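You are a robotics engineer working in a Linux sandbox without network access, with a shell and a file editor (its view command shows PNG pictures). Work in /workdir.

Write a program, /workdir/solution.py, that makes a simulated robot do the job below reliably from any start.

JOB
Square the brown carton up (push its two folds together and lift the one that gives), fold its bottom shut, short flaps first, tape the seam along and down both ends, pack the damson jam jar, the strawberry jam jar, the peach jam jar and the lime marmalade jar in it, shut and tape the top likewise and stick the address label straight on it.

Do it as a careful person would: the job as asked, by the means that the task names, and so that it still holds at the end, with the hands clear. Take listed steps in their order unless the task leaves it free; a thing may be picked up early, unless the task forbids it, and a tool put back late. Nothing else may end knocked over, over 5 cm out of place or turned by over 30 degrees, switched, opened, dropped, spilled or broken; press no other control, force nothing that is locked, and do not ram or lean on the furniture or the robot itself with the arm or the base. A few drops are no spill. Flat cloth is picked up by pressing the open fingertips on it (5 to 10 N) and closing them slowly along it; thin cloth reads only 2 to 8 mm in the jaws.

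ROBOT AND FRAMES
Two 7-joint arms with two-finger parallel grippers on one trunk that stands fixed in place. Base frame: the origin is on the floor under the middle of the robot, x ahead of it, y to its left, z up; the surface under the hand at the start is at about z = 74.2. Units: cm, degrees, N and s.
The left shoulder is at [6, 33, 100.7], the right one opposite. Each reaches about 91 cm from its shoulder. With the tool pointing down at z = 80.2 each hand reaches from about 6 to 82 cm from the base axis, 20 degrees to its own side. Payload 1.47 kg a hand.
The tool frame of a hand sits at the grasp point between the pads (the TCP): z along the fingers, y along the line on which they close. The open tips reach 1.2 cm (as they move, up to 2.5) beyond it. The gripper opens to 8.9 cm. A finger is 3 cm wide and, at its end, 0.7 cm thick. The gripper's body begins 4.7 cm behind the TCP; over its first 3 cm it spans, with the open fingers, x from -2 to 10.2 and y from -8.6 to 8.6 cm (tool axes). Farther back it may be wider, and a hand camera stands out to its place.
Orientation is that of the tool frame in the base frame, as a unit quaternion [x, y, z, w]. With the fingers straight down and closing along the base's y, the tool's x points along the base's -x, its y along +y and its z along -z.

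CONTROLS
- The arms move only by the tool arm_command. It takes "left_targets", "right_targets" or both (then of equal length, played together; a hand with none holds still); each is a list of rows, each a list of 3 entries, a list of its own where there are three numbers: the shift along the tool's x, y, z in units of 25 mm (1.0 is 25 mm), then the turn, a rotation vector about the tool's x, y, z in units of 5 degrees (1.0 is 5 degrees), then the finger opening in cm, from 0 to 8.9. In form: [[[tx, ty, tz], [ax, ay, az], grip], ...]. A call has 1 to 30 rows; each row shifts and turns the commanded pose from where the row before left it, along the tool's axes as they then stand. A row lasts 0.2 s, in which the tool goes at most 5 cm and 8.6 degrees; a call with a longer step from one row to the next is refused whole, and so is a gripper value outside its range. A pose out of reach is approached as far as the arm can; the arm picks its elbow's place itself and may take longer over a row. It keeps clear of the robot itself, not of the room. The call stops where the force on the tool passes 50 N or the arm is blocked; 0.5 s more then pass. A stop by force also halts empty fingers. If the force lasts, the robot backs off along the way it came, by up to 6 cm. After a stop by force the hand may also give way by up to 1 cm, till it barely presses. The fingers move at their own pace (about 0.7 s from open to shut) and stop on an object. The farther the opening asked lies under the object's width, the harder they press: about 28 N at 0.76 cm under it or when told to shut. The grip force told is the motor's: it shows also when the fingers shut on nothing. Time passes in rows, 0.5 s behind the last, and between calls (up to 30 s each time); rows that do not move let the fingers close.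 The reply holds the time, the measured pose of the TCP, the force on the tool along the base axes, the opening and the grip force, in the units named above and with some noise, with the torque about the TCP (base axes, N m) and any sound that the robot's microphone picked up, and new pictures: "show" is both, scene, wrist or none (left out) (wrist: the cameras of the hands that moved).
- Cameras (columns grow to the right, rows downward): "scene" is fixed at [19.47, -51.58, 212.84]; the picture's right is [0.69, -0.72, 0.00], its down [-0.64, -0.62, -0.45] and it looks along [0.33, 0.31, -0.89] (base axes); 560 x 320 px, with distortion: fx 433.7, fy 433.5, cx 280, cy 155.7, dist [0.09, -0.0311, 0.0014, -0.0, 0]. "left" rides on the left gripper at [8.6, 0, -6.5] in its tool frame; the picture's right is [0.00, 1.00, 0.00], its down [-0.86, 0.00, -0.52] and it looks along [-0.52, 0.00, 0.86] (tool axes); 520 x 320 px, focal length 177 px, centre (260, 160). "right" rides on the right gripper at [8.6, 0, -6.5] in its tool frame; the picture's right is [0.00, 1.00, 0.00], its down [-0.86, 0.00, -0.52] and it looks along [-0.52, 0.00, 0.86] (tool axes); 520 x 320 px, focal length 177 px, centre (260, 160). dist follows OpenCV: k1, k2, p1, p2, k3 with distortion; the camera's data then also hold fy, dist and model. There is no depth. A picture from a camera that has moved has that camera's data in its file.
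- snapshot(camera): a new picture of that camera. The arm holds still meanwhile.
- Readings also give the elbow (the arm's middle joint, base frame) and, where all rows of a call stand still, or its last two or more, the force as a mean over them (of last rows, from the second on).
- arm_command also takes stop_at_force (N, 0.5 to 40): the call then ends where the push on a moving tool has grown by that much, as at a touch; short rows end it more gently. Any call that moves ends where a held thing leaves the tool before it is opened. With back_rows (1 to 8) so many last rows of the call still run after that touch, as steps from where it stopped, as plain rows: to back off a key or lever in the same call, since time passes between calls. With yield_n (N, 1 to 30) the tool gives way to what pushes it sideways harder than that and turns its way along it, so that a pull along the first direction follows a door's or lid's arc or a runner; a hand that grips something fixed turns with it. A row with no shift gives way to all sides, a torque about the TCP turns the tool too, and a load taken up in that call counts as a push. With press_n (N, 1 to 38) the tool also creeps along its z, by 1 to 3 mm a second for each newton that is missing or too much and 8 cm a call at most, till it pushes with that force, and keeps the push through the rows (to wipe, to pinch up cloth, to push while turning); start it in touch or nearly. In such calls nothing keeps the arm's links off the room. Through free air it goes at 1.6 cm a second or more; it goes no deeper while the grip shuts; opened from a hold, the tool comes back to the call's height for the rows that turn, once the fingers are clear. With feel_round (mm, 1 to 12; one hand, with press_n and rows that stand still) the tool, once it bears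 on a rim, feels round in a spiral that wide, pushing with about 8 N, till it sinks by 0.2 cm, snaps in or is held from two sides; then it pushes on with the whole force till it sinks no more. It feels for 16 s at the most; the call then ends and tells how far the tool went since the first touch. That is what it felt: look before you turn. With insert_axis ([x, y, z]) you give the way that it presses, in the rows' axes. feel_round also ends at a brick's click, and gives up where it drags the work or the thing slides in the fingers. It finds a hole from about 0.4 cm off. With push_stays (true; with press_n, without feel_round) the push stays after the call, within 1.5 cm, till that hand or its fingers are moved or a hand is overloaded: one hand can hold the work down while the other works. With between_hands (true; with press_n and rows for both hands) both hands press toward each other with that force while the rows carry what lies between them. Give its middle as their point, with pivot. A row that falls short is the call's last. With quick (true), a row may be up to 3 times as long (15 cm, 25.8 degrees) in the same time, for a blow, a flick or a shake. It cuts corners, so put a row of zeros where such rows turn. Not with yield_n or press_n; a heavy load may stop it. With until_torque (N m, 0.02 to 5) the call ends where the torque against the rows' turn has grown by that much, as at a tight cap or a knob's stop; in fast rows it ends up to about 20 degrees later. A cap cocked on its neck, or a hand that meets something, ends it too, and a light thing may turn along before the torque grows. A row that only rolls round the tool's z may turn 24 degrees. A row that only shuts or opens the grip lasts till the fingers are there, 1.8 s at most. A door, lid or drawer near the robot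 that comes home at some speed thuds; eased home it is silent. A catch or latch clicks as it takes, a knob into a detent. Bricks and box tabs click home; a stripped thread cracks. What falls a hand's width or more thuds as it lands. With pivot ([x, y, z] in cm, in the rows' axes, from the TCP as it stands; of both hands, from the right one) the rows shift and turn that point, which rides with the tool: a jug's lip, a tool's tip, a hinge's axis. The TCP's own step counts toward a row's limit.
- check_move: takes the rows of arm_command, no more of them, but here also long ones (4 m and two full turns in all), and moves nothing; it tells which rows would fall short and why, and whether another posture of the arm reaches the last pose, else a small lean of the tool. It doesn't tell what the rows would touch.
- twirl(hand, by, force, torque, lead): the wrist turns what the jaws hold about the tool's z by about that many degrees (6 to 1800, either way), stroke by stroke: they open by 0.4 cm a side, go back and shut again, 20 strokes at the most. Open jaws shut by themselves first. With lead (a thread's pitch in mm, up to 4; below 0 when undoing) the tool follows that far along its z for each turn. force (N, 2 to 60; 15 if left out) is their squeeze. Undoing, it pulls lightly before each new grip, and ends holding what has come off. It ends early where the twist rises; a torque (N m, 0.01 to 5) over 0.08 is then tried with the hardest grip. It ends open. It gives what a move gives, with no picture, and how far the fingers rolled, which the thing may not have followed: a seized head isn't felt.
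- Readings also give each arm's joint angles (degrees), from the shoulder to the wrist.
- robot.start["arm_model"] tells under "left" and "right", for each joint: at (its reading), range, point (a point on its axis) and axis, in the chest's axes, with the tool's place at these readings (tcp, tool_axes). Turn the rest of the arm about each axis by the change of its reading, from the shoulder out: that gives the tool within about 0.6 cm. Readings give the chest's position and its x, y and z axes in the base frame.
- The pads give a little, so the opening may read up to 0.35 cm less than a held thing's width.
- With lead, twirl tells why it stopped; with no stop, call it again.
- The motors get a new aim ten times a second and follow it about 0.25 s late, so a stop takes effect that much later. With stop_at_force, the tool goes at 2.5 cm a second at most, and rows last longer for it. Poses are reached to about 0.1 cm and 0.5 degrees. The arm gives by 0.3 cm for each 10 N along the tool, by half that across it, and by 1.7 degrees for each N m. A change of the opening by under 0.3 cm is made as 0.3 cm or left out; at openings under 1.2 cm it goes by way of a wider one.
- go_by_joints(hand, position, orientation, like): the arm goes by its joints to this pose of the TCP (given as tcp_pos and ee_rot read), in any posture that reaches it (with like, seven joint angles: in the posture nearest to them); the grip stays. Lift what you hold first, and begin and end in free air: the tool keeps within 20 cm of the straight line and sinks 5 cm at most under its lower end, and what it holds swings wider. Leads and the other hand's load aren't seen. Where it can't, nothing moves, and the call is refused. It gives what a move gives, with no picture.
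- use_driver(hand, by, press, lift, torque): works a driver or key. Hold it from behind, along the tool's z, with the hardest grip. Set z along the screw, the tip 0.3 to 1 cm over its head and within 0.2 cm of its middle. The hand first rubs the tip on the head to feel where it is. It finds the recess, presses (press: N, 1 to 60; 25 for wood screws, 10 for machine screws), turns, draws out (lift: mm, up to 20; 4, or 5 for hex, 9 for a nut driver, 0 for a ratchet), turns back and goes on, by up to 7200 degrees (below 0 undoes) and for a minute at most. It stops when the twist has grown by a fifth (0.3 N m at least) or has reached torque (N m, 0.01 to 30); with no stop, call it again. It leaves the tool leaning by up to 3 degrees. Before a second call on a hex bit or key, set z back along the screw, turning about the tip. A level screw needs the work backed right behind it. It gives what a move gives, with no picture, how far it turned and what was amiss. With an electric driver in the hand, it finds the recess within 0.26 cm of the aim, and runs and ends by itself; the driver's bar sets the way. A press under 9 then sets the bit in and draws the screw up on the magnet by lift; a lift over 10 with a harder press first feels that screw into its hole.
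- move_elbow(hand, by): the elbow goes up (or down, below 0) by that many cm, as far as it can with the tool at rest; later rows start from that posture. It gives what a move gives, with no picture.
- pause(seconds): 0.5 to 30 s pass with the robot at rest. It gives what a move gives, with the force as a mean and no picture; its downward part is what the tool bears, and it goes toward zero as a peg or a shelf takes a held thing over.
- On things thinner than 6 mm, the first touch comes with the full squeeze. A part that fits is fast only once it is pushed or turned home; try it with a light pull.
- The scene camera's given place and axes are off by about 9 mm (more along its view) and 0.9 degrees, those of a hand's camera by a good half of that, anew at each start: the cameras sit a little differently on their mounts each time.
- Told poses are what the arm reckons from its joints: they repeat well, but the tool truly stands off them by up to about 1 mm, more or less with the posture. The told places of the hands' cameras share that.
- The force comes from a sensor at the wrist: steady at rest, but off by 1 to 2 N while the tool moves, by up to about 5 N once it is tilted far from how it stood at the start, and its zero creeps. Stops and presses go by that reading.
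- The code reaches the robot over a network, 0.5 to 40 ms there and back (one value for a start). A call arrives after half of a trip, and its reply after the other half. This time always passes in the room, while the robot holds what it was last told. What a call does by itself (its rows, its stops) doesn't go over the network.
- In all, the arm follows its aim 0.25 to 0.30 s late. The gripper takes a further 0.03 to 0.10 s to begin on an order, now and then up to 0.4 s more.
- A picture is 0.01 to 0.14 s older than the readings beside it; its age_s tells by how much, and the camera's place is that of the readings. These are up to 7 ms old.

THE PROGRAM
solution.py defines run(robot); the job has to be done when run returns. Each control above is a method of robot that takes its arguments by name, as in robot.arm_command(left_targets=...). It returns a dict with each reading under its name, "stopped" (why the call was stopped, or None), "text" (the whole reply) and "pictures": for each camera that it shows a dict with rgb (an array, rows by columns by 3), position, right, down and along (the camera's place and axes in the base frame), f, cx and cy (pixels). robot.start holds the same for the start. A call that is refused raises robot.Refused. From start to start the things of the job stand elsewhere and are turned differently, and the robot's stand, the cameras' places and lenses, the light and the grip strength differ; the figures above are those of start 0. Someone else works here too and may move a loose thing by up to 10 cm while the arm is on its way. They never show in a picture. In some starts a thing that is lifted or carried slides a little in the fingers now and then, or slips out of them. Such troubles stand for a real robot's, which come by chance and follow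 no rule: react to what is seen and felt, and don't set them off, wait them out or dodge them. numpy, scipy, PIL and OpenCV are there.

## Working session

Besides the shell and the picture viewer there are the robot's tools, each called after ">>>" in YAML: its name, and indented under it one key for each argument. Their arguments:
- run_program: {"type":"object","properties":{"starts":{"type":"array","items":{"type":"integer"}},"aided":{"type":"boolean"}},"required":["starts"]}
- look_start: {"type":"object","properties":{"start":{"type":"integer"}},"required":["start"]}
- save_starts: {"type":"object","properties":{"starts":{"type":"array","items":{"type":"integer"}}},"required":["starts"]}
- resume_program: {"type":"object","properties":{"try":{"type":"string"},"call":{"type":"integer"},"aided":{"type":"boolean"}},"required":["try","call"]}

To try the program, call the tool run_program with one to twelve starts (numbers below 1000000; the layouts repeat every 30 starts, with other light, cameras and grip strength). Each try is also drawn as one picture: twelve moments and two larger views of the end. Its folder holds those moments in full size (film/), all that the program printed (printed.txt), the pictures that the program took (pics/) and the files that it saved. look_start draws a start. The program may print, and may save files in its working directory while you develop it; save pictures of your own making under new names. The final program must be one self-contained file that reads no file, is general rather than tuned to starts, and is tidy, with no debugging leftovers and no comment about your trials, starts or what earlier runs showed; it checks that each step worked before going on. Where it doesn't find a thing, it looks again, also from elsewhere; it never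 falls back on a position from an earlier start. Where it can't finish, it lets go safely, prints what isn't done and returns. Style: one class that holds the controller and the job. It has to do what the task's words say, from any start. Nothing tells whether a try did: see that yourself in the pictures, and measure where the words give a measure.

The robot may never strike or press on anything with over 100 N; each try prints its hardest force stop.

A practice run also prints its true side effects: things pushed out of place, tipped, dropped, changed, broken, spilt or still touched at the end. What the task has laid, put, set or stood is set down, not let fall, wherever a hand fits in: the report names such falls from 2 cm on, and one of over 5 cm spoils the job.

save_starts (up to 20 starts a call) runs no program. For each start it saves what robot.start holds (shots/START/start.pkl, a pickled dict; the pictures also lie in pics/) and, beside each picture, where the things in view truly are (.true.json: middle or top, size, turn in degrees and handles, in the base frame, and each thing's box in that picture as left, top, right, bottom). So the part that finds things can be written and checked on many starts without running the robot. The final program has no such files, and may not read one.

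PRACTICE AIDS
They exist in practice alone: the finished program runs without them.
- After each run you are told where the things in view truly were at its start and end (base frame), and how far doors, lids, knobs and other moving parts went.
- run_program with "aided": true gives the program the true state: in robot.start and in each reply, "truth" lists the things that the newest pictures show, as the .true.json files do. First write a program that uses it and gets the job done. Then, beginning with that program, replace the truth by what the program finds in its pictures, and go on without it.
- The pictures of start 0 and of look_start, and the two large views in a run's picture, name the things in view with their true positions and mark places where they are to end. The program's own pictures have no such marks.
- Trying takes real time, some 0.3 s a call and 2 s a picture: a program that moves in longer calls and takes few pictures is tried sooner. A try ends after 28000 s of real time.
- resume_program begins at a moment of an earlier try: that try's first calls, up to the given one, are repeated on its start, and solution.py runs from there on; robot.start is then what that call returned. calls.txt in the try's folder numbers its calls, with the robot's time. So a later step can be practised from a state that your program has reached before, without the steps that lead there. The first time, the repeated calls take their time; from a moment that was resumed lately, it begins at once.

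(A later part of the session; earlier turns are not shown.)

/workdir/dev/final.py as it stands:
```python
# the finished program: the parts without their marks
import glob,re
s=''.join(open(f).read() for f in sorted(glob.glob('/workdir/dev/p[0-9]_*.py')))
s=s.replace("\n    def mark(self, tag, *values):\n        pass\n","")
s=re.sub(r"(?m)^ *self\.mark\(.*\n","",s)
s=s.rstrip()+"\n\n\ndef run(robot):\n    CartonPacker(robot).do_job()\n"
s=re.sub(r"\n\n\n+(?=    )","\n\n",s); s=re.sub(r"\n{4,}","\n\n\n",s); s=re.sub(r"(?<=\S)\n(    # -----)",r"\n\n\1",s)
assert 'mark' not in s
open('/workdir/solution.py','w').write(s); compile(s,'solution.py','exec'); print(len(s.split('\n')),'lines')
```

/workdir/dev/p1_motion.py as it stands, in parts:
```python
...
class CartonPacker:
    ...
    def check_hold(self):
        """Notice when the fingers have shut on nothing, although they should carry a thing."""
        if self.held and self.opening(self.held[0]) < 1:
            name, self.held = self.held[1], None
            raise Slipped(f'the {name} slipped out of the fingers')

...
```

View /workdir/runs/093_start280/film.png

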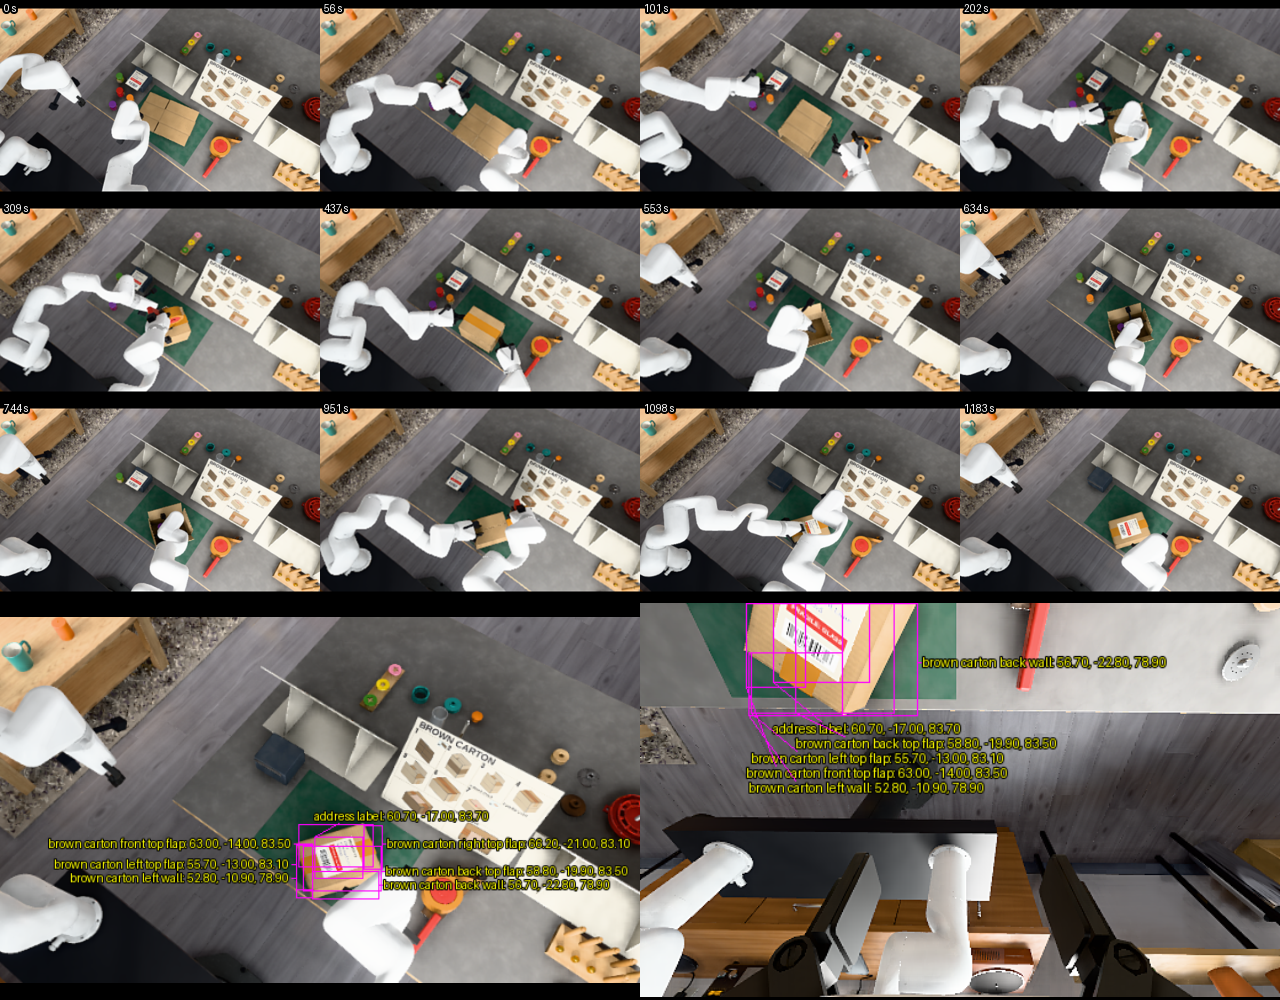

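```bash
cd /workdir; for r in runs/0[6-9]*; do [ -f $r/log.txt ] || continue; grep -q 'DONE looking' $r/log.txt || continue; n=$(grep -c ' DONE ' $r/log.txt); t=$(grep -o 'TROUBLE [^L]*' $r/log.txt | grep -i 'slipped\|label is not\|askew in' | sed 's/TROUBLE the //; s/ out of the fingers//' | uniq -c | tr -s ' ' | tr '\n' ';' | cut -c1-150); [ -n "$t" ] && echo "${r#runs/} $n $t"; done; echo; grep -l 'DONE looking' runs/0[6-9]*/log.txt | wc -l
```

```text
063_start66 11  1 label is not in the fingers ; 2 address label is not to be seen on its feeder ;
065_start80 12  1 strawberry jam jar slipped ;
066_start88 4  1 tape gun slipped ;
067_start40 13  1 strawberry jam jar slipped ; 1 peach jam jar slipped ;
067_start46 11  12 tape gun hangs askew in the fingers ;
071_start55 10  1 tape gun hangs askew in the fingers ;
073_start120 13  1 peach jam jar slipped ;
075_start167 13  1 tape gun slipped ;
075_start169 13  1 tape gun hangs askew in the fingers ;
076_start170 13  1 lime marmalade jar slipped ;
076_start178 13  1 tape gun slipped ; 1 lime marmalade jar slipped ;
080_start1018 13  1 tape gun hangs askew in the fingers ;
083_start189 7  1 damson jam jar slipped ;
083_start209 13  20 tape gun hangs askew in the fingers ;
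085_start219 13  1 tape gun slipped ;
088_start240 13  1 tape gun slipped ; 1 tape gun hangs askew in the fingers ; 2 tape gun slipped ; 1 tape gun hangs askew in the fingers ; 1 tape gun slipped ;
090_start262 4  30 tape gun hangs askew in the fingers ;

130
```

```bash
cd /workdir; for r in 065_start80 067_start40 073_start120 076_start170 076_start178 083_start189; do echo == $r; grep -B7 -A1 'jar slipped' runs/$r/log.txt | grep 'jar gripped\|slipped\|!!\|over carton' | sed -E 's/ L\[[^R]*R/ R/' | cut -c1-170;  grep -A30 'jar slipped' runs/$r/log.txt | grep ' fit .*jar \[' | head -3; done
```

```text
== 065_start80
279 jar gripped R[-18.7,12.4,-2.7] F[-0.3,-0.6,0.7] w5.0 [9,33,21,111,-52,27,72]
  !! 280 stopped in row 4 (right hand): the held thing left the tool; the commanded pose is now the measured one [] [[-8, -29, 1, 118, 1, 90, -6], [4, 22, 28, 111, -39, 3
280 TROUBLE the strawberry jam jar slipped out of the fingers R[-18.7,12.5,6.7] F[-0.5,-0.4,0.7] w0.0 [4,22,28,111,-39,35,61]
290 fit strawberry jam jar [58.58 -6.06] 0.74
290 fit peach jam jar [66.92 10.99] 0.86
290 fit lime marmalade jar [69.67 -1.95] 0.89
== 067_start40
317 jar gripped R[-18.6,21.0,-2.6] F[0.3,1.0,-0.2] w4.9 [31,42,14,96,-22,21,15]
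  !! 318 stopped in row 4 (right hand): the held thing left the tool; the commanded pose is now the measured one [] [[-8, -29, 1, 118, 1, 90, -6], [28, 33, 19, 95, -18, 3
318 TROUBLE the strawberry jam jar slipped out of the fingers R[-18.6,21.1,6.8] F[0.0,0.1,-0.3] w0.4 [28,33,19,95,-18,31,11]
367 jar gripped R[2.8,-27.1,33.6] F[0.3,-0.6,0.3] w8.9 [-4,-13,0,102,0,91,-4]
381 jar gripped R[-14.7,19.2,-2.8] F[0.1,-0.4,-0.1] w5.0 [30,56,19,63,-18,62,-21]
  !! 382 stopped in row 4 (right hand): the held thing left the tool; the commanded pose is now the measured one [] [[-8, -29, 2, 119, 1, 89, -6], [30, 50, 20, 58, -16, 7
382 TROUBLE the peach jam jar slipped out of the fingers R[-14.7,19.2,6.4] F[-0.2,-0.8,-0.5] w0.0 [30,50,20,58,-16,73,-22]
328 fit strawberry jam jar [52.94 15.22] 0.89
328 fit peach jam jar [63.76 14.17] 0.91
328 fit lime marmalade jar [71.55 29.11] 0.94
== 073_start120
335 jar gripped R[-1.5,-23.2,33.6] F[-0.5,0.3,0.2] w8.9 [-4,-13,0,102,0,90,-4]
  !! 336 stopped in row 4 (left hand): the held thing left the tool; the commanded pose is now the measured one [] [[-1, 0, 11, 131, 0, 48, 0], [-4, -13, 0, 102, 0, 90, -
337 TROUBLE the peach jam jar slipped out of the fingers R[-1.5,-23.2,33.6] F[-0.4,0.6,0.5] w8.9 [-4,-13,0,102,0,90,-4]
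347 fit peach jam jar [49.8  27.63] 0.73
347 fit lime marmalade jar [63.25 19.82] 0.92
352 fit peach jam jar [49.8  27.59] 0.87
== 076_start170
399 jar gripped R[-5.6,-19.7,33.5] F[0.1,-0.2,0.2] w8.9 [-4,-13,0,102,0,90,-4]
413 jar gripped R[-23.7,15.6,-2.8] F[0.2,-0.3,0.4] w5.0 [21,45,15,83,-13,53,7]
  !! 414 stopped in row 4 (right hand): the held thing left the tool; the commanded pose is now the measured one [] [[-7, -29, 1, 118, 0, 90, -6], [20, 38, 16, 78, -11, 6
415 TROUBLE the lime marmalade jar slipped out of the fingers R[-23.7,15.5,6.4] F[0.4,-0.3,0.3] w0.0 [20,38,16,79,-10,64,6]
425 fit lime marmalade jar [58.16  2.45] 0.89
429 fit lime marmalade jar [58.31  2.66] 0.95
== 076_start178
580 jar gripped R[-14.1,16.5,-2.7] F[-0.4,-2.2,1.1] w5.0 [13,50,11,73,-10,57,5]
  !! 581 stopped in row 4 (right hand): the held thing left the tool; the commanded pose is now the measured one [] [[-4, -29, 0, 118, 0, 90, -4], [13, 43, 12, 68, -8, 68
581 TROUBLE the lime marmalade jar slipped out of the fingers R[-14.2,16.6,6.4] F[-0.3,-1.3,-1.2] w0.3 [13,43,12,68,-8,68,4]
591 fit lime marmalade jar [67.46 -8.45] 0.91
595 fit lime marmalade jar [67.39 -8.4 ] 0.96
== 083_start189
315 jar gripped R[-33.6,15.4,-2.5] F[0.3,0.4,-0.1] w5.0 [19,32,24,115,-52,20,56]
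  !! 317 stopped in row 4 (right hand): the held thing left the tool; the commanded pose is now the measured one [] [[-7, -29, 1, 119, 0, 89, -6], [6, 12, 41, 110, -22, 4
317 TROUBLE the damson jam jar slipped out of the fingers R[-33.5,15.4,16.4] F[0.6,-0.2,-0.6] w0.0 [6,12,41,110,-22,40,31] thud
327 fit strawberry jam jar [53.13 -3.41] 0.89
327 fit peach jam jar [57.72 11.3 ] 0.86
327 fit lime marmalade jar [62.52  0.11] 0.92
```

```bash
cd /workdir; python3 dev/final.py; grep -n '.\{121,\}' solution.py; python3 -m pyflakes solution.py 2>&1 | head; grep -n 'mark\|truth\|open(' solution.py | head; wc -l solution.py; tail -8 solution.py; cp solution.py dev/final_094.py
```

```text
1727 lines
python3.13: No module named pyflakes
1726 solution.py
            try:
                self.attempt(step, tries=2)
            except Trouble as trouble:
                print(f'The hands may not be clear, because {trouble}.')


def run(robot):
    CartonPacker(robot).do_job()
```

>>> run_program:
  starts: [281,282,283,284,285,286,287,288,289,290,291,292]
  aided: false

```text
start 281: the program ran to its end; ended at 1084 s after 560 calls; force stops 0; side effects: none; picture: runs/094_start281/film.png
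truly, at the start (base frame, cm): damson jam jar middle [58.6, -0.4, 77.1], turned 26.0 degrees; brown carton inside top [65.5, -24.9, 81.5], turned -77.0 degrees; strawberry jam jar middle [60.3, 17.1, 77.1], turned 13.0 degrees; peach jam jar middle [71.0, 18.0, 77.1], turned -95.0 degrees; lime marmalade jar middle [58.6, 8.1, 77.1], turned 110.0 degrees; address label middle [71.2, 2.6, 81.5], turned -87.0 degrees; brown carton left bottom flap middle [61.1, -22.8, 75.0], turned to 0.0 degrees (shut 90.0, open 0.0); brown carton front bottom flap middle [61.4, -25.9, 74.4], turned to 0.0 degrees (shut 90.0, open 0.0); brown carton left wall middle [68.6, -21.1, 75.0], turned to 2.0 degrees (shut 90.0, open 0.0); brown carton back bottom flap middle [64.6, -39.5, 75.3], turned to 0.0 degrees (shut 90.0, open 0.0); brown carton left top flap middle [76.2, -19.3, 75.0], turned to 0.0 degrees (shut 90.0, open 0.0)
truly, at the end (base frame, cm): brown carton middle [68.6, -15.7, 78.9], turned -43.0 degrees; address label middle [63.4, -21.0, 83.7], turned -133.0 degrees; brown carton back top flap middle [61.4, -23.8, 83.5], turned to 90.0 degrees (shut 90.0, open 0.0); brown carton back wall middle [59.0, -26.4, 78.9], turned to 91.4 degrees (shut 90.0, open 0.0); brown carton left top flap middle [59.0, -16.5, 83.1], turned to 89.7 degrees (shut 90.0, open 0.0); brown carton front top flap middle [66.2, -18.3, 83.5], turned to 90.0 degrees (shut 90.0, open 0.0); brown carton left wall middle [56.4, -14.1, 78.9], turned to 88.6 degrees (shut 90.0, open 0.0); brown carton right wall middle [71.2, -28.0, 78.9], turned to 88.6 degrees (shut 90.0, open 0.0)
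truly, parts that move: brown carton left bottom flap turns from 90 (shut) to 0 (open) degrees: 0 at the start, 0 to 103.2 on the way, 89.7 at the end; brown carton front bottom flap turns from 90 (shut) to 0 (open) degrees: 0 at the start, -0.7 to 90.3 on the way, 90 at the end; brown carton left wall turns from 90 (shut) to 0 (open) degrees: 2 at the start, 2 to 135 on the way, 88.6 at the end; brown carton back bottom flap turns from 90 (shut) to 0 (open) degrees: 0 at the start, -0.1 to 90.3 on the way, 90 at the end; brown carton left top flap turns from 90 (shut) to 0 (open) degrees: 0 at the start, -2.7 to 90 on the way, 89.7 at the end; brown carton front top flap turns from 90 (shut) to 0 (open) degrees: 0 at the start, -62.5 to 90.3 on the way, 90 at the end; brown carton back wall turns from 90 (shut) to 0 (open) degrees: 178 at the start, 45 to 178 on the way, 91.4 at the end; brown carton back top flap turns from 90 (shut) to 0 (open) degrees: 0 at the start, -61.1 to 90.3 on the way, 90 at the end

start 282: the program ran to its end; ended at 1113 s after 573 calls; force stops 0; side effects: none; picture: runs/094_start282/film.png
truly, at the start (base frame, cm): brown carton middle [60.9, -15.5, 74.4], turned -66.0 degrees; damson jam jar middle [54.4, 24.7, 77.1], turned -80.0 degrees; brown carton inside top [57.3, -17.1, 81.5], turned -66.0 degrees; strawberry jam jar middle [55.7, 6.3, 77.1], turned 39.0 degrees; peach jam jar middle [66.1, 25.8, 77.1], turned 80.0 degrees; lime marmalade jar middle [58.2, 15.3, 77.1], turned -108.0 degrees; address label middle [74.0, 12.6, 81.5], turned -83.0 degrees; brown carton left bottom flap middle [52.6, -15.9, 75.0], turned to 0.0 degrees (shut 90.0, open 0.0); brown carton front bottom flap middle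 [53.5, -18.8, 74.4], turned to 0.0 degrees (shut 90.0, open 0.0); brown carton left wall middle [59.7, -12.7, 75.0], turned to 2.0 degrees (shut 90.0, open 0.0); brown carton back bottom flap middle [59.2, -31.5, 75.3], turned to 0.0 degrees (shut 90.0, open 0.0); brown carton left top flap middle [66.7, -9.5, 75.0], turned to 0.0 degrees (shut 90.0, open 0.0); brown carton front top flap middle [68.3, -12.1, 74.4], turned to 0.0 degrees (shut 90.0, open 0.0); brown carton back wall middle [66.6, -28.2, 75.3], turned to 178.0 degrees (shut 90.0, open 0.0); brown carton back top flap middle [74.0, -24.9, 75.3], turned to 0.0 degrees (shut 90.0, open 0.0)
truly, at the end (base frame, cm): brown carton middle [64.7, -13.0, 78.9], turned -40.0 degrees; address label middle [59.7, -18.6, 83.7], turned -129.0 degrees; brown carton back top flap middle [57.9, -21.4, 83.5], turned to 90.0 degrees (shut 90.0, open 0.0); brown carton back wall middle [55.6, -24.2, 78.9], turned to 90.4 degrees (shut 90.0, open 0.0); brown carton right top flap middle [65.2, -22.8, 83.1], turned to 89.7 degrees (shut 90.0, open 0.0); brown carton left top flap middle [55.0, -14.4, 83.1], turned to 89.7 degrees (shut 90.0, open 0.0); brown carton front top flap middle [62.4, -15.8, 83.5], turned to 90.0 degrees (shut 90.0, open 0.0); brown carton right wall middle [68.0, -25.1, 78.9], turned to 89.6 degrees (shut 90.0, open 0.0); brown carton left wall middle [52.3, -12.1, 78.9], turned to 89.6 degrees (shut 90.0, open 0.0)
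truly, parts that move: brown carton left bottom flap turns from 90 (shut) to 0 (open) degrees: 0 at the start, 0 to 102.2 on the way, 89.7 at the end; brown carton front bottom flap turns from 90 (shut) to 0 (open) degrees: 0 at the start, 0 to 90.3 on the way, 90 at the end; brown carton left wall turns from 90 (shut) to 0 (open) degrees: 2 at the start, 2 to 135 on the way, 89.6 at the end; brown carton back bottom flap turns from 90 (shut) to 0 (open) degrees: 0 at the start, 0 to 90.3 on the way, 90 at the end; brown carton left top flap turns from 90 (shut) to 0 (open) degrees: 0 at the start, -2.8 to 90 on the way, 89.7 at the end; brown carton front top flap turns from 90 (shut) to 0 (open) degrees: 0 at the start, -62.5 to 90.3 on the way, 90 at the end; brown carton back wall turns from 90 (shut) to 0 (open) degrees: 178 at the start, 45 to 178 on the way, 90.4 at the end; brown carton back top flap turns from 90 (shut) to 0 (open) degrees: 0 at the start, -60.5 to 90.3 on the way, 90 at the end

start 283: the program ran to its end; ended at 1136 s after 579 calls; force stops 0; side effects: none; picture: runs/094_start283/film.png
truly, at the start (base frame, cm): damson jam jar middle [61.7, 13.0, 77.1], turned 1.0 degrees; brown carton inside top [65.8, -18.0, 81.5], turned -103.0 degrees; strawberry jam jar middle [60.1, 1.7, 77.1], turned -1.0 degrees; peach jam jar middle [82.0, 19.8, 77.1], turned -85.0 degrees; lime marmalade jar middle [69.1, 6.0, 77.1], turned -88.0 degrees; address label middle [79.7, 7.4, 81.5], turned -88.0 degrees; brown carton front bottom flap middle [61.7, -17.0, 74.4], turned to 0.0 degrees (shut 90.0, open 0.0); brown carton left bottom flap middle [62.8, -14.2, 75.0], turned to 0.0 degrees (shut 90.0, open 0.0); brown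 carton back bottom flap middle [58.7, -30.7, 75.3], turned to 0.0 degrees (shut 90.0, open 0.0); brown carton left wall middle [70.3, -15.9, 75.0], turned to 2.0 degrees (shut 90.0, open 0.0); brown carton back wall middle [66.6, -32.5, 75.3], turned to 178.0 degrees (shut 90.0, open 0.0); brown carton left top flap middle [77.9, -17.6, 75.0], turned to 0.0 degrees (shut 90.0, open 0.0); brown carton front top flap middle [77.6, -20.6, 74.4], turned to 0.0 degrees (shut 90.0, open 0.0); brown carton back top flap middle [74.5, -34.3, 75.3], turned to 0.0 degrees (shut 90.0, open 0.0)
truly, at the end (base frame, cm): brown carton middle [68.3, -16.2, 78.9], turned -43.0 degrees; address label middle [63.1, -21.4, 83.7], turned -133.0 degrees; brown carton back top flap middle [61.0, -24.1, 83.5], turned to 90.0 degrees (shut 90.0, open 0.0); brown carton back wall middle [58.6, -26.7, 78.9], turned to 90.1 degrees (shut 90.0, open 0.0); brown carton left top flap middle [58.6, -17.0, 83.1], turned to 89.7 degrees (shut 90.0, open 0.0); brown carton right top flap middle [68.3, -25.9, 83.1], turned to 89.7 degrees (shut 90.0, open 0.0); brown carton front top flap middle [65.9, -18.8, 83.5], turned to 90.0 degrees (shut 90.0, open 0.0); brown carton left wall middle [55.9, -14.5, 78.9], turned to 89.9 degrees (shut 90.0, open 0.0); brown carton right wall middle [70.9, -28.4, 78.9], turned to 89.9 degrees (shut 90.0, open 0.0)
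truly, parts that move: brown carton front bottom flap turns from 90 (shut) to 0 (open) degrees: 0 at the start, -0.5 to 90.3 on the way, 90 at the end; brown carton left bottom flap turns from 90 (shut) to 0 (open) degrees: 0 at the start, 0 to 100.2 on the way, 89.7 at the end; brown carton back bottom flap turns from 90 (shut) to 0 (open) degrees: 0 at the start, -1.1 to 90.3 on the way, 90 at the end; brown carton left wall turns from 90 (shut) to 0 (open) degrees: 2 at the start, 2 to 135 on the way, 89.9 at the end; brown carton back wall turns from 90 (shut) to 0 (open) degrees: 178 at the start, 45 to 178 on the way, 90.1 at the end; brown carton left top flap turns from 90 (shut) to 0 (open) degrees: 0 at the start, -1.9 to 90 on the way, 89.7 at the end; brown carton front top flap turns from 90 (shut) to 0 (open) degrees: 0 at the start, -62.8 to 90.3 on the way, 90 at the end; brown carton back top flap turns from 90 (shut) to 0 (open) degrees: 0 at the start, -60.5 to 90.3 on the way, 90 at the end

start 284: the program ran to its end; ended at 1138 s after 601 calls; force stops 0; side effects: none; picture: runs/094_start284/film.png
truly, at the start (base frame, cm): brown carton middle [50.9, -15.9, 74.4], turned -62.0 degrees; damson jam jar middle [49.4, 19.8, 77.1], turned 87.0 degrees; brown carton inside top [47.4, -17.7, 81.5], turned -62.0 degrees; strawberry jam jar middle [58.0, 26.3, 77.1], turned 88.0 degrees; peach jam jar middle [46.0, 11.2, 77.1], turned -12.0 degrees; lime marmalade jar middle [54.8, 11.4, 77.1], turned -114.0 degrees; address label middle [66.0, 13.0, 81.5], turned -90.0 degrees; brown carton left bottom flap middle [42.6, -16.9, 75.0], turned to 0.0 degrees (shut 90.0, open 0.0); brown carton front bottom flap middle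 [43.7, -19.7, 74.4], turned to 0.0 degrees (shut 90.0, open 0.0); brown carton left wall middle [49.5, -13.2, 75.0], turned to 2.0 degrees (shut 90.0, open 0.0); label feeder middle [68.6, 13.0, 77.7], turned -90.0 degrees; brown carton back bottom flap middle [50.3, -32.1, 75.3], turned to 0.0 degrees (shut 90.0, open 0.0); brown carton left top flap middle [56.3, -9.6, 75.0], turned to 0.0 degrees (shut 90.0, open 0.0); brown carton back wall middle [57.5, -28.2, 75.3], turned to 178.0 degrees (shut 90.0, open 0.0); brown carton front top flap middle [58.1, -12.1, 74.4], turned to 0.0 degrees (shut 90.0, open 0.0); brown carton back top flap middle [64.7, -24.4, 75.3], turned to 0.0 degrees (shut 90.0, open 0.0)
truly, at the end (base frame, cm): brown carton middle [63.3, -9.9, 78.9], turned -35.0 degrees; address label middle [59.0, -16.0, 83.7], turned -125.0 degrees; brown carton back top flap middle [57.3, -18.8, 83.5], turned to 90.0 degrees (shut 90.0, open 0.0); brown carton back wall middle [55.2, -21.7, 78.9], turned to 91.1 degrees (shut 90.0, open 0.0); brown carton right top flap middle [64.6, -19.7, 83.1], turned to 89.7 degrees (shut 90.0, open 0.0); brown carton left top flap middle [53.9, -11.9, 83.1], turned to 89.7 degrees (shut 90.0, open 0.0); brown carton front top flap middle [61.2, -12.8, 83.5], turned to 90.0 degrees (shut 90.0, open 0.0); red tape gun middle [58.1, -50.9, 76.9], turned 0.0 degrees; brown carton left wall middle [50.9, -9.9, 78.9], turned to 88.9 degrees (shut 90.0, open 0.0)
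truly, parts that move: brown carton left bottom flap turns from 90 (shut) to 0 (open) degrees: 0 at the start, 0 to 102.3 on the way, 89.7 at the end; brown carton front bottom flap turns from 90 (shut) to 0 (open) degrees: 0 at the start, -0.2 to 90.3 on the way, 90 at the end; brown carton left wall turns from 90 (shut) to 0 (open) degrees: 2 at the start, 2 to 135 on the way, 88.9 at the end; brown carton back bottom flap turns from 90 (shut) to 0 (open) degrees: 0 at the start, -3.5 to 90.3 on the way, 90 at the end; brown carton left top flap turns from 90 (shut) to 0 (open) degrees: 0 at the start, -3 to 90 on the way, 89.7 at the end; brown carton back wall turns from 90 (shut) to 0 (open) degrees: 178 at the start, 45 to 178 on the way, 91.1 at the end; brown carton front top flap turns from 90 (shut) to 0 (open) degrees: 0 at the start, -62.6 to 90.3 on the way, 90 at the end; brown carton back top flap turns from 90 (shut) to 0 (open) degrees: 0 at the start, -60.8 to 90.3 on the way, 90 at the end

start 285: the program ran to its end; ended at 1070 s after 541 calls; force stops 0; side effects: none; picture: runs/094_start285/film.png
truly, at the start (base frame, cm): damson jam jar middle [63.6, 12.1, 77.1], turned 109.0 degrees; brown carton inside top [60.1, -27.4, 81.5], turned -107.0 degrees; strawberry jam jar middle [51.0, 5.3, 77.1], turned -60.0 degrees; peach jam jar middle [51.8, -3.2, 77.1], turned 100.0 degrees; lime marmalade jar middle [60.0, 0.5, 77.1], turned 9.0 degrees; address label middle [73.8, -1.8, 81.5], turned -82.0 degrees; brown carton front bottom flap middle [56.2, -26.2, 74.4], turned to 0.0 degrees (shut 90.0, open 0.0); brown carton left bottom flap middle [57.4, -23.4, 75.0], turned to 0.0 degrees (shut 90.0, open 0.0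); brown carton back bottom flap middle [52.0, -39.5, 75.3], turned to 0.0 degrees (shut 90.0, open 0.0); brown carton left wall middle [64.8, -25.7, 75.0], turned to 2.0 degrees (shut 90.0, open 0.0); brown carton back wall middle [59.7, -41.9, 75.3], turned to 178.0 degrees (shut 90.0, open 0.0); brown carton right bottom flap middle [51.4, -42.5, 74.6], turned to -0.0 degrees (shut 90.0, open 0.0); brown carton left top flap middle [72.2, -28.1, 75.0], turned to 0.0 degrees (shut 90.0, open 0.0); brown carton front top flap middle [71.7, -31.0, 74.4], turned to 0.0 degrees (shut 90.0, open 0.0); brown carton back top flap middle [67.5, -44.4, 75.3], turned to 0.0 degrees (shut 90.0, open 0.0); label feeder middle [76.4, -1.4, 77.7], turned -82.0 degrees
truly, at the end (base frame, cm): brown carton middle [64.9, -20.7, 78.9], turned -47.0 degrees; address label middle [59.4, -25.6, 83.7], turned -137.0 degrees; brown carton back top flap middle [57.2, -28.2, 83.5], turned to 90.0 degrees (shut 90.0, open 0.0); brown carton left top flap middle [55.3, -20.8, 83.1], turned to 89.7 degrees (shut 90.0, open 0.0); brown carton right top flap middle [64.2, -30.6, 83.1], turned to 89.7 degrees (shut 90.0, open 0.0); brown carton back wall middle [54.6, -30.7, 78.9], turned to 91.3 degrees (shut 90.0, open 0.0); brown carton front top flap middle [62.3, -23.1, 83.5], turned to 90.0 degrees (shut 90.0, open 0.0); brown carton left wall middle [52.8, -18.2, 78.9], turned to 88.7 degrees (shut 90.0, open 0.0); brown carton right wall middle [66.6, -33.2, 78.9], turned to 88.7 degrees (shut 90.0, open 0.0)
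truly, parts that move: brown carton front bottom flap turns from 90 (shut) to 0 (open) degrees: 0 at the start, 0 to 90.3 on the way, 90 at the end; brown carton left bottom flap turns from 90 (shut) to 0 (open) degrees: 0 at the start, 0 to 100.2 on the way, 89.7 at the end; brown carton back bottom flap turns from 90 (shut) to 0 (open) degrees: 0 at the start, 0 to 90.3 on the way, 90 at the end; brown carton left wall turns from 90 (shut) to 0 (open) degrees: 2 at the start, 2 to 135 on the way, 88.7 at the end; brown carton back wall turns from 90 (shut) to 0 (open) degrees: 178 at the start, 45 to 178 on the way, 91.3 at the end; brown carton right bottom flap turns from 90 (shut) to 0 (open) degrees: -0 at the start, -0 to 108.9 on the way, 89.7 at the end; brown carton left top flap turns from 90 (shut) to 0 (open) degrees: 0 at the start, -4.1 to 90 on the way, 89.7 at the end; brown carton front top flap turns from 90 (shut) to 0 (open) degrees: 0 at the start, -63.1 to 90.3 on the way, 90 at the end

start 286: the program ran to its end; ended at 1115 s after 577 calls; force stops 0; side effects: none; picture: runs/094_start286/film.png
truly, at the start (base frame, cm): brown carton middle [61.6, -20.1, 74.4], turned -90.0 degrees; damson jam jar middle [53.1, 16.0, 77.1], turned -105.0 degrees; brown carton inside top [57.6, -20.1, 81.5], turned -90.0 degrees; strawberry jam jar middle [52.6, 4.3, 77.1], turned 130.0 degrees; peach jam jar middle [65.0, 18.1, 77.1], turned 14.0 degrees; lime marmalade jar middle [63.2, 5.2, 77.1], turned 116.0 degrees; address label middle [75.2, 8.2, 81.5], turned -85.0 degrees; brown carton left bottom flap middle [53.8, -17.0, 75.0], turned to 0.0 degrees (shut 90.0, open 0.0); brown carton front bottom flap middle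 [53.4, -20.0, 74.4], turned to 0.0 degrees (shut 90.0, open 0.0); brown carton back bottom flap middle [53.3, -34.0, 75.3], turned to 0.0 degrees (shut 90.0, open 0.0); brown carton left wall middle [61.6, -17.1, 75.0], turned to 2.0 degrees (shut 90.0, open 0.0); brown carton back wall middle [61.5, -34.1, 75.3], turned to 178.0 degrees (shut 90.0, open 0.0); brown carton left top flap middle [69.3, -17.1, 75.0], turned to 0.0 degrees (shut 90.0, open 0.0); brown carton front top flap middle [69.7, -20.2, 74.4], turned to 0.0 degrees (shut 90.0, open 0.0); brown carton back top flap middle [69.6, -34.1, 75.3], turned to 0.0 degrees (shut 90.0, open 0.0)
truly, at the end (base frame, cm): brown carton middle [66.5, -15.4, 78.9], turned -43.0 degrees; address label middle [61.2, -20.7, 83.7], turned -132.0 degrees; brown carton back top flap middle [59.2, -23.4, 83.5], turned to 90.0 degrees (shut 90.0, open 0.0); brown carton back wall middle [56.8, -26.0, 78.9], turned to 90.2 degrees (shut 90.0, open 0.0); brown carton left top flap middle [56.8, -16.3, 83.1], turned to 89.7 degrees (shut 90.0, open 0.0); brown carton right top flap middle [66.5, -25.2, 83.1], turned to 89.7 degrees (shut 90.0, open 0.0); brown carton front top flap middle [64.1, -18.1, 83.5], turned to 90.0 degrees (shut 90.0, open 0.0); brown carton left wall middle [54.2, -13.9, 78.9], turned to 89.8 degrees (shut 90.0, open 0.0); brown carton right wall middle [69.2, -27.6, 78.9], turned to 89.8 degrees (shut 90.0, open 0.0)
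truly, parts that move: brown carton left bottom flap turns from 90 (shut) to 0 (open) degrees: 0 at the start, 0 to 100.6 on the way, 89.7 at the end; brown carton front bottom flap turns from 90 (shut) to 0 (open) degrees: 0 at the start, -0.1 to 90.3 on the way, 90 at the end; brown carton back bottom flap turns from 90 (shut) to 0 (open) degrees: 0 at the start, 0 to 90.3 on the way, 90 at the end; brown carton left wall turns from 90 (shut) to 0 (open) degrees: 2 at the start, 2 to 135 on the way, 89.8 at the end; brown carton back wall turns from 90 (shut) to 0 (open) degrees: 178 at the start, 45 to 178 on the way, 90.2 at the end; brown carton left top flap turns from 90 (shut) to 0 (open) degrees: 0 at the start, -2.4 to 90 on the way, 89.7 at the end; brown carton front top flap turns from 90 (shut) to 0 (open) degrees: 0 at the start, -62.6 to 90.3 on the way, 90 at the end; brown carton back top flap turns from 90 (shut) to 0 (open) degrees: 0 at the start, -60.5 to 90.3 on the way, 90 at the end

start 287: the program ran to its end; ended at 1138 s after 581 calls; force stops 0; side effects: none; picture: runs/094_start287/film.png
truly, at the start (base frame, cm): damson jam jar middle [58.0, 3.3, 77.1], turned 87.0 degrees; brown carton inside top [56.9, -20.8, 81.5], turned -108.0 degrees; strawberry jam jar middle [48.9, 4.5, 77.1], turned 135.0 degrees; peach jam jar middle [53.7, 14.0, 77.1], turned 19.0 degrees; lime marmalade jar middle [68.8, 16.2, 77.1], turned 177.0 degrees; address label middle [71.0, 3.0, 81.5], turned -90.0 degrees; brown carton left bottom flap middle [54.2, -16.8, 75.0], turned to 0.0 degrees (shut 90.0, open 0.0); brown carton front bottom flap middle [52.9, -19.5, 74.4], turned to 0.0 degrees (shut 90.0, open 0.0);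 brown carton back bottom flap middle [48.6, -32.8, 75.3], turned to 0.0 degrees (shut 90.0, open 0.0); brown carton left wall middle [61.6, -19.2, 75.0], turned to 2.0 degrees (shut 90.0, open 0.0); brown carton back wall middle [56.3, -35.3, 75.3], turned to 178.0 degrees (shut 90.0, open 0.0); brown carton left top flap middle [68.9, -21.6, 75.0], turned to 0.0 degrees (shut 90.0, open 0.0); brown carton front top flap middle [68.4, -24.5, 74.4], turned to 0.0 degrees (shut 90.0, open 0.0); label feeder middle [73.6, 3.0, 77.7], turned -90.0 degrees; brown carton back top flap middle [64.0, -37.8, 75.3], turned to 0.0 degrees (shut 90.0, open 0.0)
truly, at the end (base frame, cm): brown carton middle [66.0, -16.5, 78.9], turned -40.0 degrees; address label middle [61.3, -21.8, 83.7], turned -130.0 degrees; brown carton back top flap middle [59.1, -24.8, 83.5], turned to 90.0 degrees (shut 90.0, open 0.0); brown carton left top flap middle [56.4, -17.7, 83.1], turned to 89.7 degrees (shut 90.0, open 0.0); brown carton back wall middle [56.8, -27.6, 78.9], turned to 90.8 degrees (shut 90.0, open 0.0); brown carton front top flap middle [63.7, -19.2, 83.5], turned to 90.0 degrees (shut 90.0, open 0.0); brown carton left wall middle [53.6, -15.4, 78.9], turned to 89.2 degrees (shut 90.0, open 0.0)
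truly, parts that move: brown carton left bottom flap turns from 90 (shut) to 0 (open) degrees: 0 at the start, 0 to 104.1 on the way, 89.7 at the end; brown carton front bottom flap turns from 90 (shut) to 0 (open) degrees: 0 at the start, 0 to 90.3 on the way, 90 at the end; brown carton back bottom flap turns from 90 (shut) to 0 (open) degrees: 0 at the start, 0 to 90.3 on the way, 90 at the end; brown carton left wall turns from 90 (shut) to 0 (open) degrees: 2 at the start, 2 to 135 on the way, 89.2 at the end; brown carton back wall turns from 90 (shut) to 0 (open) degrees: 178 at the start, 45 to 178 on the way, 90.8 at the end; brown carton left top flap turns from 90 (shut) to 0 (open) degrees: 0 at the start, -3.5 to 90 on the way, 89.7 at the end; brown carton front top flap turns from 90 (shut) to 0 (open) degrees: 0 at the start, -63.1 to 90.3 on the way, 90 at the end; brown carton back top flap turns from 90 (shut) to 0 (open) degrees: 0 at the start, -60 to 90.3 on the way, 90 at the end

start 288: the program ran to its end; ended at 1097 s after 566 calls; force stops 0; side effects: none; picture: runs/094_start288/film.png
truly, at the start (base frame, cm): brown carton middle [66.7, -25.8, 74.4], turned -105.0 degrees; damson jam jar middle [52.7, 1.9, 77.1], turned -3.0 degrees; brown carton inside top [62.9, -24.8, 81.5], turned -105.0 degrees; strawberry jam jar middle [60.8, -6.2, 77.1], turned 46.0 degrees; peach jam jar middle [53.0, -6.3, 77.1], turned 178.0 degrees; lime marmalade jar middle [59.8, 11.0, 77.1], turned 147.0 degrees; address label middle [71.2, 3.8, 81.5], turned -86.0 degrees; brown carton back bottom flap middle [55.1, -37.2, 75.3], turned to 0.0 degrees (shut 90.0, open 0.0); brown carton front bottom flap middle [58.9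, -23.7, 74.4], turned to 0.0 degrees (shut 90.0, open 0.0); brown carton right bottom flap middle [54.7, -40.2, 74.6], turned to -0.0 degrees (shut 90.0, open 0.0); brown carton left bottom flap middle [60.0, -20.9, 75.0], turned to 0.0 degrees (shut 90.0, open 0.0); label feeder middle [73.8, 4.0, 77.7], turned -86.0 degrees; brown carton back wall middle [63.0, -39.3, 75.3], turned to 178.0 degrees (shut 90.0, open 0.0); brown carton left wall middle [67.5, -22.9, 75.0], turned to 2.0 degrees (shut 90.0, open 0.0)
truly, at the end (base frame, cm): brown carton middle [65.5, -20.8, 78.9], turned -46.0 degrees; address label middle [60.2, -25.6, 83.7], turned -135.0 degrees; brown carton back top flap middle [57.9, -28.4, 83.5], turned to 90.0 degrees (shut 90.0, open 0.0); brown carton left top flap middle [55.8, -21.1, 83.1], turned to 89.7 degrees (shut 90.0, open 0.0); brown carton back wall middle [55.3, -30.9, 78.9], turned to 90.7 degrees (shut 90.0, open 0.0); brown carton right top flap middle [65.0, -30.6, 83.1], turned to 89.7 degrees (shut 90.0, open 0.0); brown carton front top flap middle [62.9, -23.3, 83.5], turned to 90.0 degrees (shut 90.0, open 0.0); brown carton left wall middle [53.3, -18.6, 78.9], turned to 89.3 degrees (shut 90.0, open 0.0); brown carton right wall middle [67.5, -33.1, 78.9], turned to 89.3 degrees (shut 90.0, open 0.0)
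truly, parts that move: brown carton back bottom flap turns from 90 (shut) to 0 (open) degrees: 0 at the start, 0 to 90.3 on the way, 90 at the end; brown carton front bottom flap turns from 90 (shut) to 0 (open) degrees: 0 at the start, -0.1 to 90.3 on the way, 90 at the end; brown carton right bottom flap turns from 90 (shut) to 0 (open) degrees: -0 at the start, -0 to 105.6 on the way, 89.7 at the end; brown carton left bottom flap turns from 90 (shut) to 0 (open) degrees: 0 at the start, 0 to 100.6 on the way, 89.7 at the end; brown carton back wall turns from 90 (shut) to 0 (open) degrees: 178 at the start, 45 to 178 on the way, 90.7 at the end; brown carton left wall turns from 90 (shut) to 0 (open) degrees: 2 at the start, 2 to 135 on the way, 89.3 at the end; brown carton left top flap turns from 90 (shut) to 0 (open) degrees: 0 at the start, -2.9 to 90 on the way, 89.7 at the end; brown carton front top flap turns from 90 (shut) to 0 (open) degrees: 0 at the start, -63.1 to 90.3 on the way, 90 at the end

start 289: the program ran to its end; ended at 1205 s after 643 calls; force stops 0; side effects: none; picture: runs/094_start289/film.png
truly, at the start (base frame, cm): brown carton middle [66.7, -11.9, 74.4], turned -89.0 degrees; damson jam jar middle [65.0, 21.2, 77.1], turned 55.0 degrees; brown carton inside top [62.8, -12.0, 81.5], turned -89.0 degrees; strawberry jam jar middle [65.4, 10.8, 77.1], turned 173.0 degrees; peach jam jar middle [74.9, 24.1, 77.1], turned 25.0 degrees; lime marmalade jar middle [74.5, 10.0, 77.1], turned 81.0 degrees; address label middle [86.0, 13.0, 81.5], turned -90.0 degrees; brown carton left bottom flap middle [58.9, -9.0, 75.0], turned to 0.0 degrees (shut 90.0, open 0.0); brown carton front bottom flap middle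 [58.6, -12.0, 74.4], turned to 0.0 degrees (shut 90.0, open 0.0); brown carton back bottom flap middle [58.8, -26.0, 75.3], turned to 0.0 degrees (shut 90.0, open 0.0); brown carton left wall middle [66.7, -8.9, 75.0], turned to 2.0 degrees (shut 90.0, open 0.0); brown carton back wall middle [66.9, -25.9, 75.3], turned to 178.0 degrees (shut 90.0, open 0.0); brown carton left top flap middle [74.4, -8.8, 75.0], turned to 0.0 degrees (shut 90.0, open 0.0); brown carton front top flap middle [74.9, -11.8, 74.4], turned to 0.0 degrees (shut 90.0, open 0.0); brown carton back top flap middle [75.0, -25.8, 75.3], turned to 0.0 degrees (shut 90.0, open 0.0)
truly, at the end (base frame, cm): brown carton middle [72.5, -13.4, 78.9], turned -42.0 degrees; address label middle [67.7, -18.6, 83.7], turned -132.0 degrees; brown carton back top flap middle [65.3, -21.5, 83.5], turned to 90.0 degrees (shut 90.0, open 0.0); brown carton back wall middle [62.9, -24.2, 78.9], turned to 90.5 degrees (shut 90.0, open 0.0); brown carton left top flap middle [62.8, -14.3, 83.1], turned to 89.7 degrees (shut 90.0, open 0.0); brown carton right top flap middle [72.6, -23.2, 83.1], turned to 89.7 degrees (shut 90.0, open 0.0); brown carton front top flap middle [70.1, -16.1, 83.5], turned to 90.0 degrees (shut 90.0, open 0.0); brown carton left wall middle [60.1, -12.0, 78.9], turned to 89.5 degrees (shut 90.0, open 0.0)
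truly, parts that move: brown carton left bottom flap turns from 90 (shut) to 0 (open) degrees: 0 at the start, 0 to 101.8 on the way, 89.7 at the end; brown carton front bottom flap turns from 90 (shut) to 0 (open) degrees: 0 at the start, -1.2 to 90.3 on the way, 90 at the end; brown carton back bottom flap turns from 90 (shut) to 0 (open) degrees: 0 at the start, -1.5 to 90.3 on the way, 90 at the end; brown carton left wall turns from 90 (shut) to 0 (open) degrees: 2 at the start, 2 to 135 on the way, 89.5 at the end; brown carton back wall turns from 90 (shut) to 0 (open) degrees: 178 at the start, 45 to 178 on the way, 90.5 at the end; brown carton left top flap turns from 90 (shut) to 0 (open) degrees: 0 at the start, -2.4 to 90 on the way, 89.7 at the end; brown carton front top flap turns from 90 (shut) to 0 (open) degrees: 0 at the start, -63 to 90.3 on the way, 90 at the end; brown carton back top flap turns from 90 (shut) to 0 (open) degrees: 0 at the start, -59.8 to 90.3 on the way, 90 at the end

start 290: the program ran to its end; ended at 1112 s after 580 calls; force stops 0; side effects: none; picture: runs/094_start290/film.png
truly, at the start (base frame, cm): brown carton middle [67.3, -26.8, 74.4], turned -88.0 degrees; damson jam jar middle [59.3, 4.7, 77.1], turned 158.0 degrees; brown carton inside top [63.3, -27.0, 81.5], turned -88.0 degrees; strawberry jam jar middle [58.8, -4.7, 77.1], turned -127.0 degrees; peach jam jar middle [66.9, 11.2, 77.1], turned -7.0 degrees; lime marmalade jar middle [69.8, -2.0, 77.1], turned 8.0 degrees; address label middle [80.7, -0.5, 81.5], turned -89.0 degrees; brown carton front bottom flap middle [59.1, -27.1, 74.4], turned to 0.0 degrees (shut 90.0, open 0.0); brown carton left bottom flap middle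 [59.4, -24.1, 75.0], turned to 0.0 degrees (shut 90.0, open 0.0); brown carton back bottom flap middle [59.6, -41.1, 75.3], turned to 0.0 degrees (shut 90.0, open 0.0); brown carton left wall middle [67.1, -23.8, 75.0], turned to 2.0 degrees (shut 90.0, open 0.0); brown carton back wall middle [67.8, -40.8, 75.3], turned to 178.0 degrees (shut 90.0, open 0.0); brown carton left top flap middle [74.9, -23.5, 75.0], turned to 0.0 degrees (shut 90.0, open 0.0); brown carton front top flap middle [75.4, -26.5, 74.4], turned to 0.0 degrees (shut 90.0, open 0.0); brown carton back top flap middle [75.9, -40.5, 75.3], turned to 0.0 degrees (shut 90.0, open 0.0)
truly, at the end (base frame, cm): brown carton middle [68.7, -21.5, 78.9], turned -47.0 degrees; address label middle [63.2, -26.6, 83.7], turned -137.0 degrees; brown carton back top flap middle [61.1, -29.2, 83.5], turned to 90.0 degrees (shut 90.0, open 0.0); brown carton left top flap middle [59.1, -21.7, 83.1], turned to 89.7 degrees (shut 90.0, open 0.0); brown carton back wall middle [58.5, -31.6, 78.9], turned to 91.6 degrees (shut 90.0, open 0.0); brown carton right top flap middle [68.0, -31.5, 83.1], turned to 89.7 degrees (shut 90.0, open 0.0); brown carton front top flap middle [66.1, -24.0, 83.5], turned to 90.0 degrees (shut 90.0, open 0.0); brown carton left wall middle [56.6, -19.2, 78.9], turned to 88.4 degrees (shut 90.0, open 0.0); brown carton right wall middle [70.5, -34.0, 78.9], turned to 88.4 degrees (shut 90.0, open 0.0)
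truly, parts that move: brown carton front bottom flap turns from 90 (shut) to 0 (open) degrees: 0 at the start, -0.3 to 90.3 on the way, 90 at the end; brown carton left bottom flap turns from 90 (shut) to 0 (open) degrees: 0 at the start, 0 to 99.6 on the way, 89.7 at the end; brown carton back bottom flap turns from 90 (shut) to 0 (open) degrees: 0 at the start, 0 to 90.3 on the way, 90 at the end; brown carton left wall turns from 90 (shut) to 0 (open) degrees: 2 at the start, 2 to 135 on the way, 88.4 at the end; brown carton back wall turns from 90 (shut) to 0 (open) degrees: 178 at the start, 45 to 178 on the way, 91.6 at the end; brown carton left top flap turns from 90 (shut) to 0 (open) degrees: 0 at the start, -3.8 to 90 on the way, 89.7 at the end; brown carton front top flap turns from 90 (shut) to 0 (open) degrees: 0 at the start, -62.6 to 90.3 on the way, 90 at the end; brown carton back top flap turns from 90 (shut) to 0 (open) degrees: 0 at the start, -60.1 to 90.3 on the way, 90 at the end

start 291: the program ran to its end; ended at 1166 s after 595 calls; force stops 0; side effects: none; picture: runs/094_start291/film.png
truly, at the start (base frame, cm): damson jam jar middle [60.5, 24.8, 77.1], turned 36.0 degrees; brown carton inside top [57.0, -9.6, 81.5], turned -96.0 degrees; strawberry jam jar middle [53.1, 12.2, 77.1], turned -3.0 degrees; peach jam jar middle [73.3, 24.4, 77.1], turned -159.0 degrees; lime marmalade jar middle [60.8, 7.7, 77.1], turned -64.0 degrees; address label middle [74.9, 11.9, 81.5], turned -92.0 degrees; brown carton back bottom flap middle [51.3, -23.1, 75.3], turned to 0.0 degrees (shut 90.0, open 0.0); brown carton front bottom flap middle [52.8, -9.1, 74.4], turned to 0.0 degrees (shut 90.0, open 0.0);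 brown carton left bottom flap middle [53.5, -6.2, 75.0], turned to 0.0 degrees (shut 90.0, open 0.0); brown carton back wall middle [59.4, -23.9, 75.3], turned to 178.0 degrees (shut 90.0, open 0.0); brown carton left wall middle [61.2, -7.0, 75.0], turned to 2.0 degrees (shut 90.0, open 0.0)
truly, at the end (base frame, cm): brown carton middle [64.8, -12.3, 78.9], turned -39.0 degrees; address label middle [60.2, -17.9, 83.7], turned -128.0 degrees; brown carton back top flap middle [58.3, -20.9, 83.5], turned to 90.0 degrees (shut 90.0, open 0.0); brown carton back wall middle [56.0, -23.6, 78.9], turned to 90.9 degrees (shut 90.0, open 0.0); brown carton right top flap middle [65.6, -22.1, 83.1], turned to 89.7 degrees (shut 90.0, open 0.0); brown carton left top flap middle [55.3, -13.8, 83.1], turned to 89.7 degrees (shut 90.0, open 0.0); brown carton front top flap middle [62.6, -15.1, 83.5], turned to 90.0 degrees (shut 90.0, open 0.0); brown carton left wall middle [52.5, -11.6, 78.9], turned to 89.1 degrees (shut 90.0, open 0.0)
truly, parts that move: brown carton back bottom flap turns from 90 (shut) to 0 (open) degrees: 0 at the start, 0 to 90.3 on the way, 90 at the end; brown carton front bottom flap turns from 90 (shut) to 0 (open) degrees: 0 at the start, -0.1 to 90.3 on the way, 90 at the end; brown carton left bottom flap turns from 90 (shut) to 0 (open) degrees: 0 at the start, 0 to 101.8 on the way, 89.7 at the end; brown carton back wall turns from 90 (shut) to 0 (open) degrees: 178 at the start, 45 to 178 on the way, 90.9 at the end; brown carton left wall turns from 90 (shut) to 0 (open) degrees: 2 at the start, 2 to 135 on the way, 89.1 at the end; brown carton back top flap turns from 90 (shut) to 0 (open) degrees: 0 at the start, -61.6 to 90.3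 on the way, 90 at the end; brown carton front top flap turns from 90 (shut) to 0 (open) degrees: 0 at the start, -62.8 to 90.3 on the way, 90 at the end; brown carton left top flap turns from 90 (shut) to 0 (open) degrees: 0 at the start, -2.9 to 90 on the way, 89.7 at the end

start 292: the program ran to its end; ended at 1285 s after 641 calls; force stops 0; side effects: none; picture: runs/094_start292/film.png
truly, at the start (base frame, cm): damson jam jar middle [60.3, 21.1, 77.1], turned 140.0 degrees; brown carton inside top [67.1, -17.1, 81.5], turned -107.0 degrees; strawberry jam jar middle [60.4, 8.1, 77.1], turned -168.0 degrees; peach jam jar middle [70.6, 21.1, 77.1], turned -137.0 degrees; lime marmalade jar middle [68.1, 4.4, 77.1], turned 112.0 degrees; address label middle [81.0, 8.0, 81.5], turned -90.0 degrees; brown carton back bottom flap middle [59.1, -29.3, 75.3], turned to 0.0 degrees (shut 90.0, open 0.0); brown carton right bottom flap middle [58.6, -32.2, 74.6], turned to -0.0 degrees (shut 90.0, open 0.0); brown carton front bottom flap middle [63.1, -15.9, 74.4], turned to 0.0 degrees (shut 90.0, open 0.0); brown carton left bottom flap middle [64.4, -13.1, 75.0], turned to 0.0 degrees (shut 90.0, open 0.0); brown carton back wall middle [66.8, -31.6, 75.3], turned to 178.0 degrees (shut 90.0, open 0.0); brown carton left wall middle [71.8, -15.3, 75.0], turned to 2.0 degrees (shut 90.0, open 0.0); brown carton back top flap middle [74.6, -34.0, 75.3], turned to 0.0 degrees (shut 90.0, open 0.0)
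truly, at the end (base frame, cm): brown carton middle [67.8, -14.6, 78.9], turned -42.0 degrees; address label middle [62.8, -19.8, 83.7], turned -132.0 degrees; brown carton back top flap middle [60.9, -22.9, 83.5], turned to 90.0 degrees (shut 90.0, open 0.0); brown carton back wall middle [58.5, -25.5, 78.9], turned to 91.4 degrees (shut 90.0, open 0.0); brown carton left top flap middle [58.3, -15.6, 83.1], turned to 89.7 degrees (shut 90.0, open 0.0); brown carton right top flap middle [68.0, -24.6, 83.1], turned to 89.7 degrees (shut 90.0, open 0.0); brown carton front top flap middle [65.5, -17.3, 83.5], turned to 90.0 degrees (shut 90.0, open 0.0); brown carton left wall middle [55.6, -13.3, 78.9], turned to 88.6 degrees (shut 90.0, open 0.0)
truly, parts that move: brown carton back bottom flap turns from 90 (shut) to 0 (open) degrees: 0 at the start, 0 to 90.3 on the way, 90 at the end; brown carton right bottom flap turns from 90 (shut) to 0 (open) degrees: -0 at the start, -0 to 103.9 on the way, 89.7 at the end; brown carton front bottom flap turns from 90 (shut) to 0 (open) degrees: 0 at the start, -0.5 to 90.3 on the way, 90 at the end; brown carton left bottom flap turns from 90 (shut) to 0 (open) degrees: 0 at the start, 0 to 105.2 on the way, 89.7 at the end; brown carton back wall turns from 90 (shut) to 0 (open) degrees: 178 at the start, 45.1 to 178 on the way, 91.4 at the end; brown carton left wall turns from 90 (shut) to 0 (open) degrees: 2 at the start, 2 to 134.9 on the way, 88.6 at the end; brown carton back top flap turns from 90 (shut) to 0 (open) degrees: 0 at the start, -61.9 to 90.3 on the way, 90 at the end; brown carton left top flap turns from 90 (shut) to 0 (open) degrees: 0 at the start, -3.1 to 91.7 on the way, 89.7 at the end
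```

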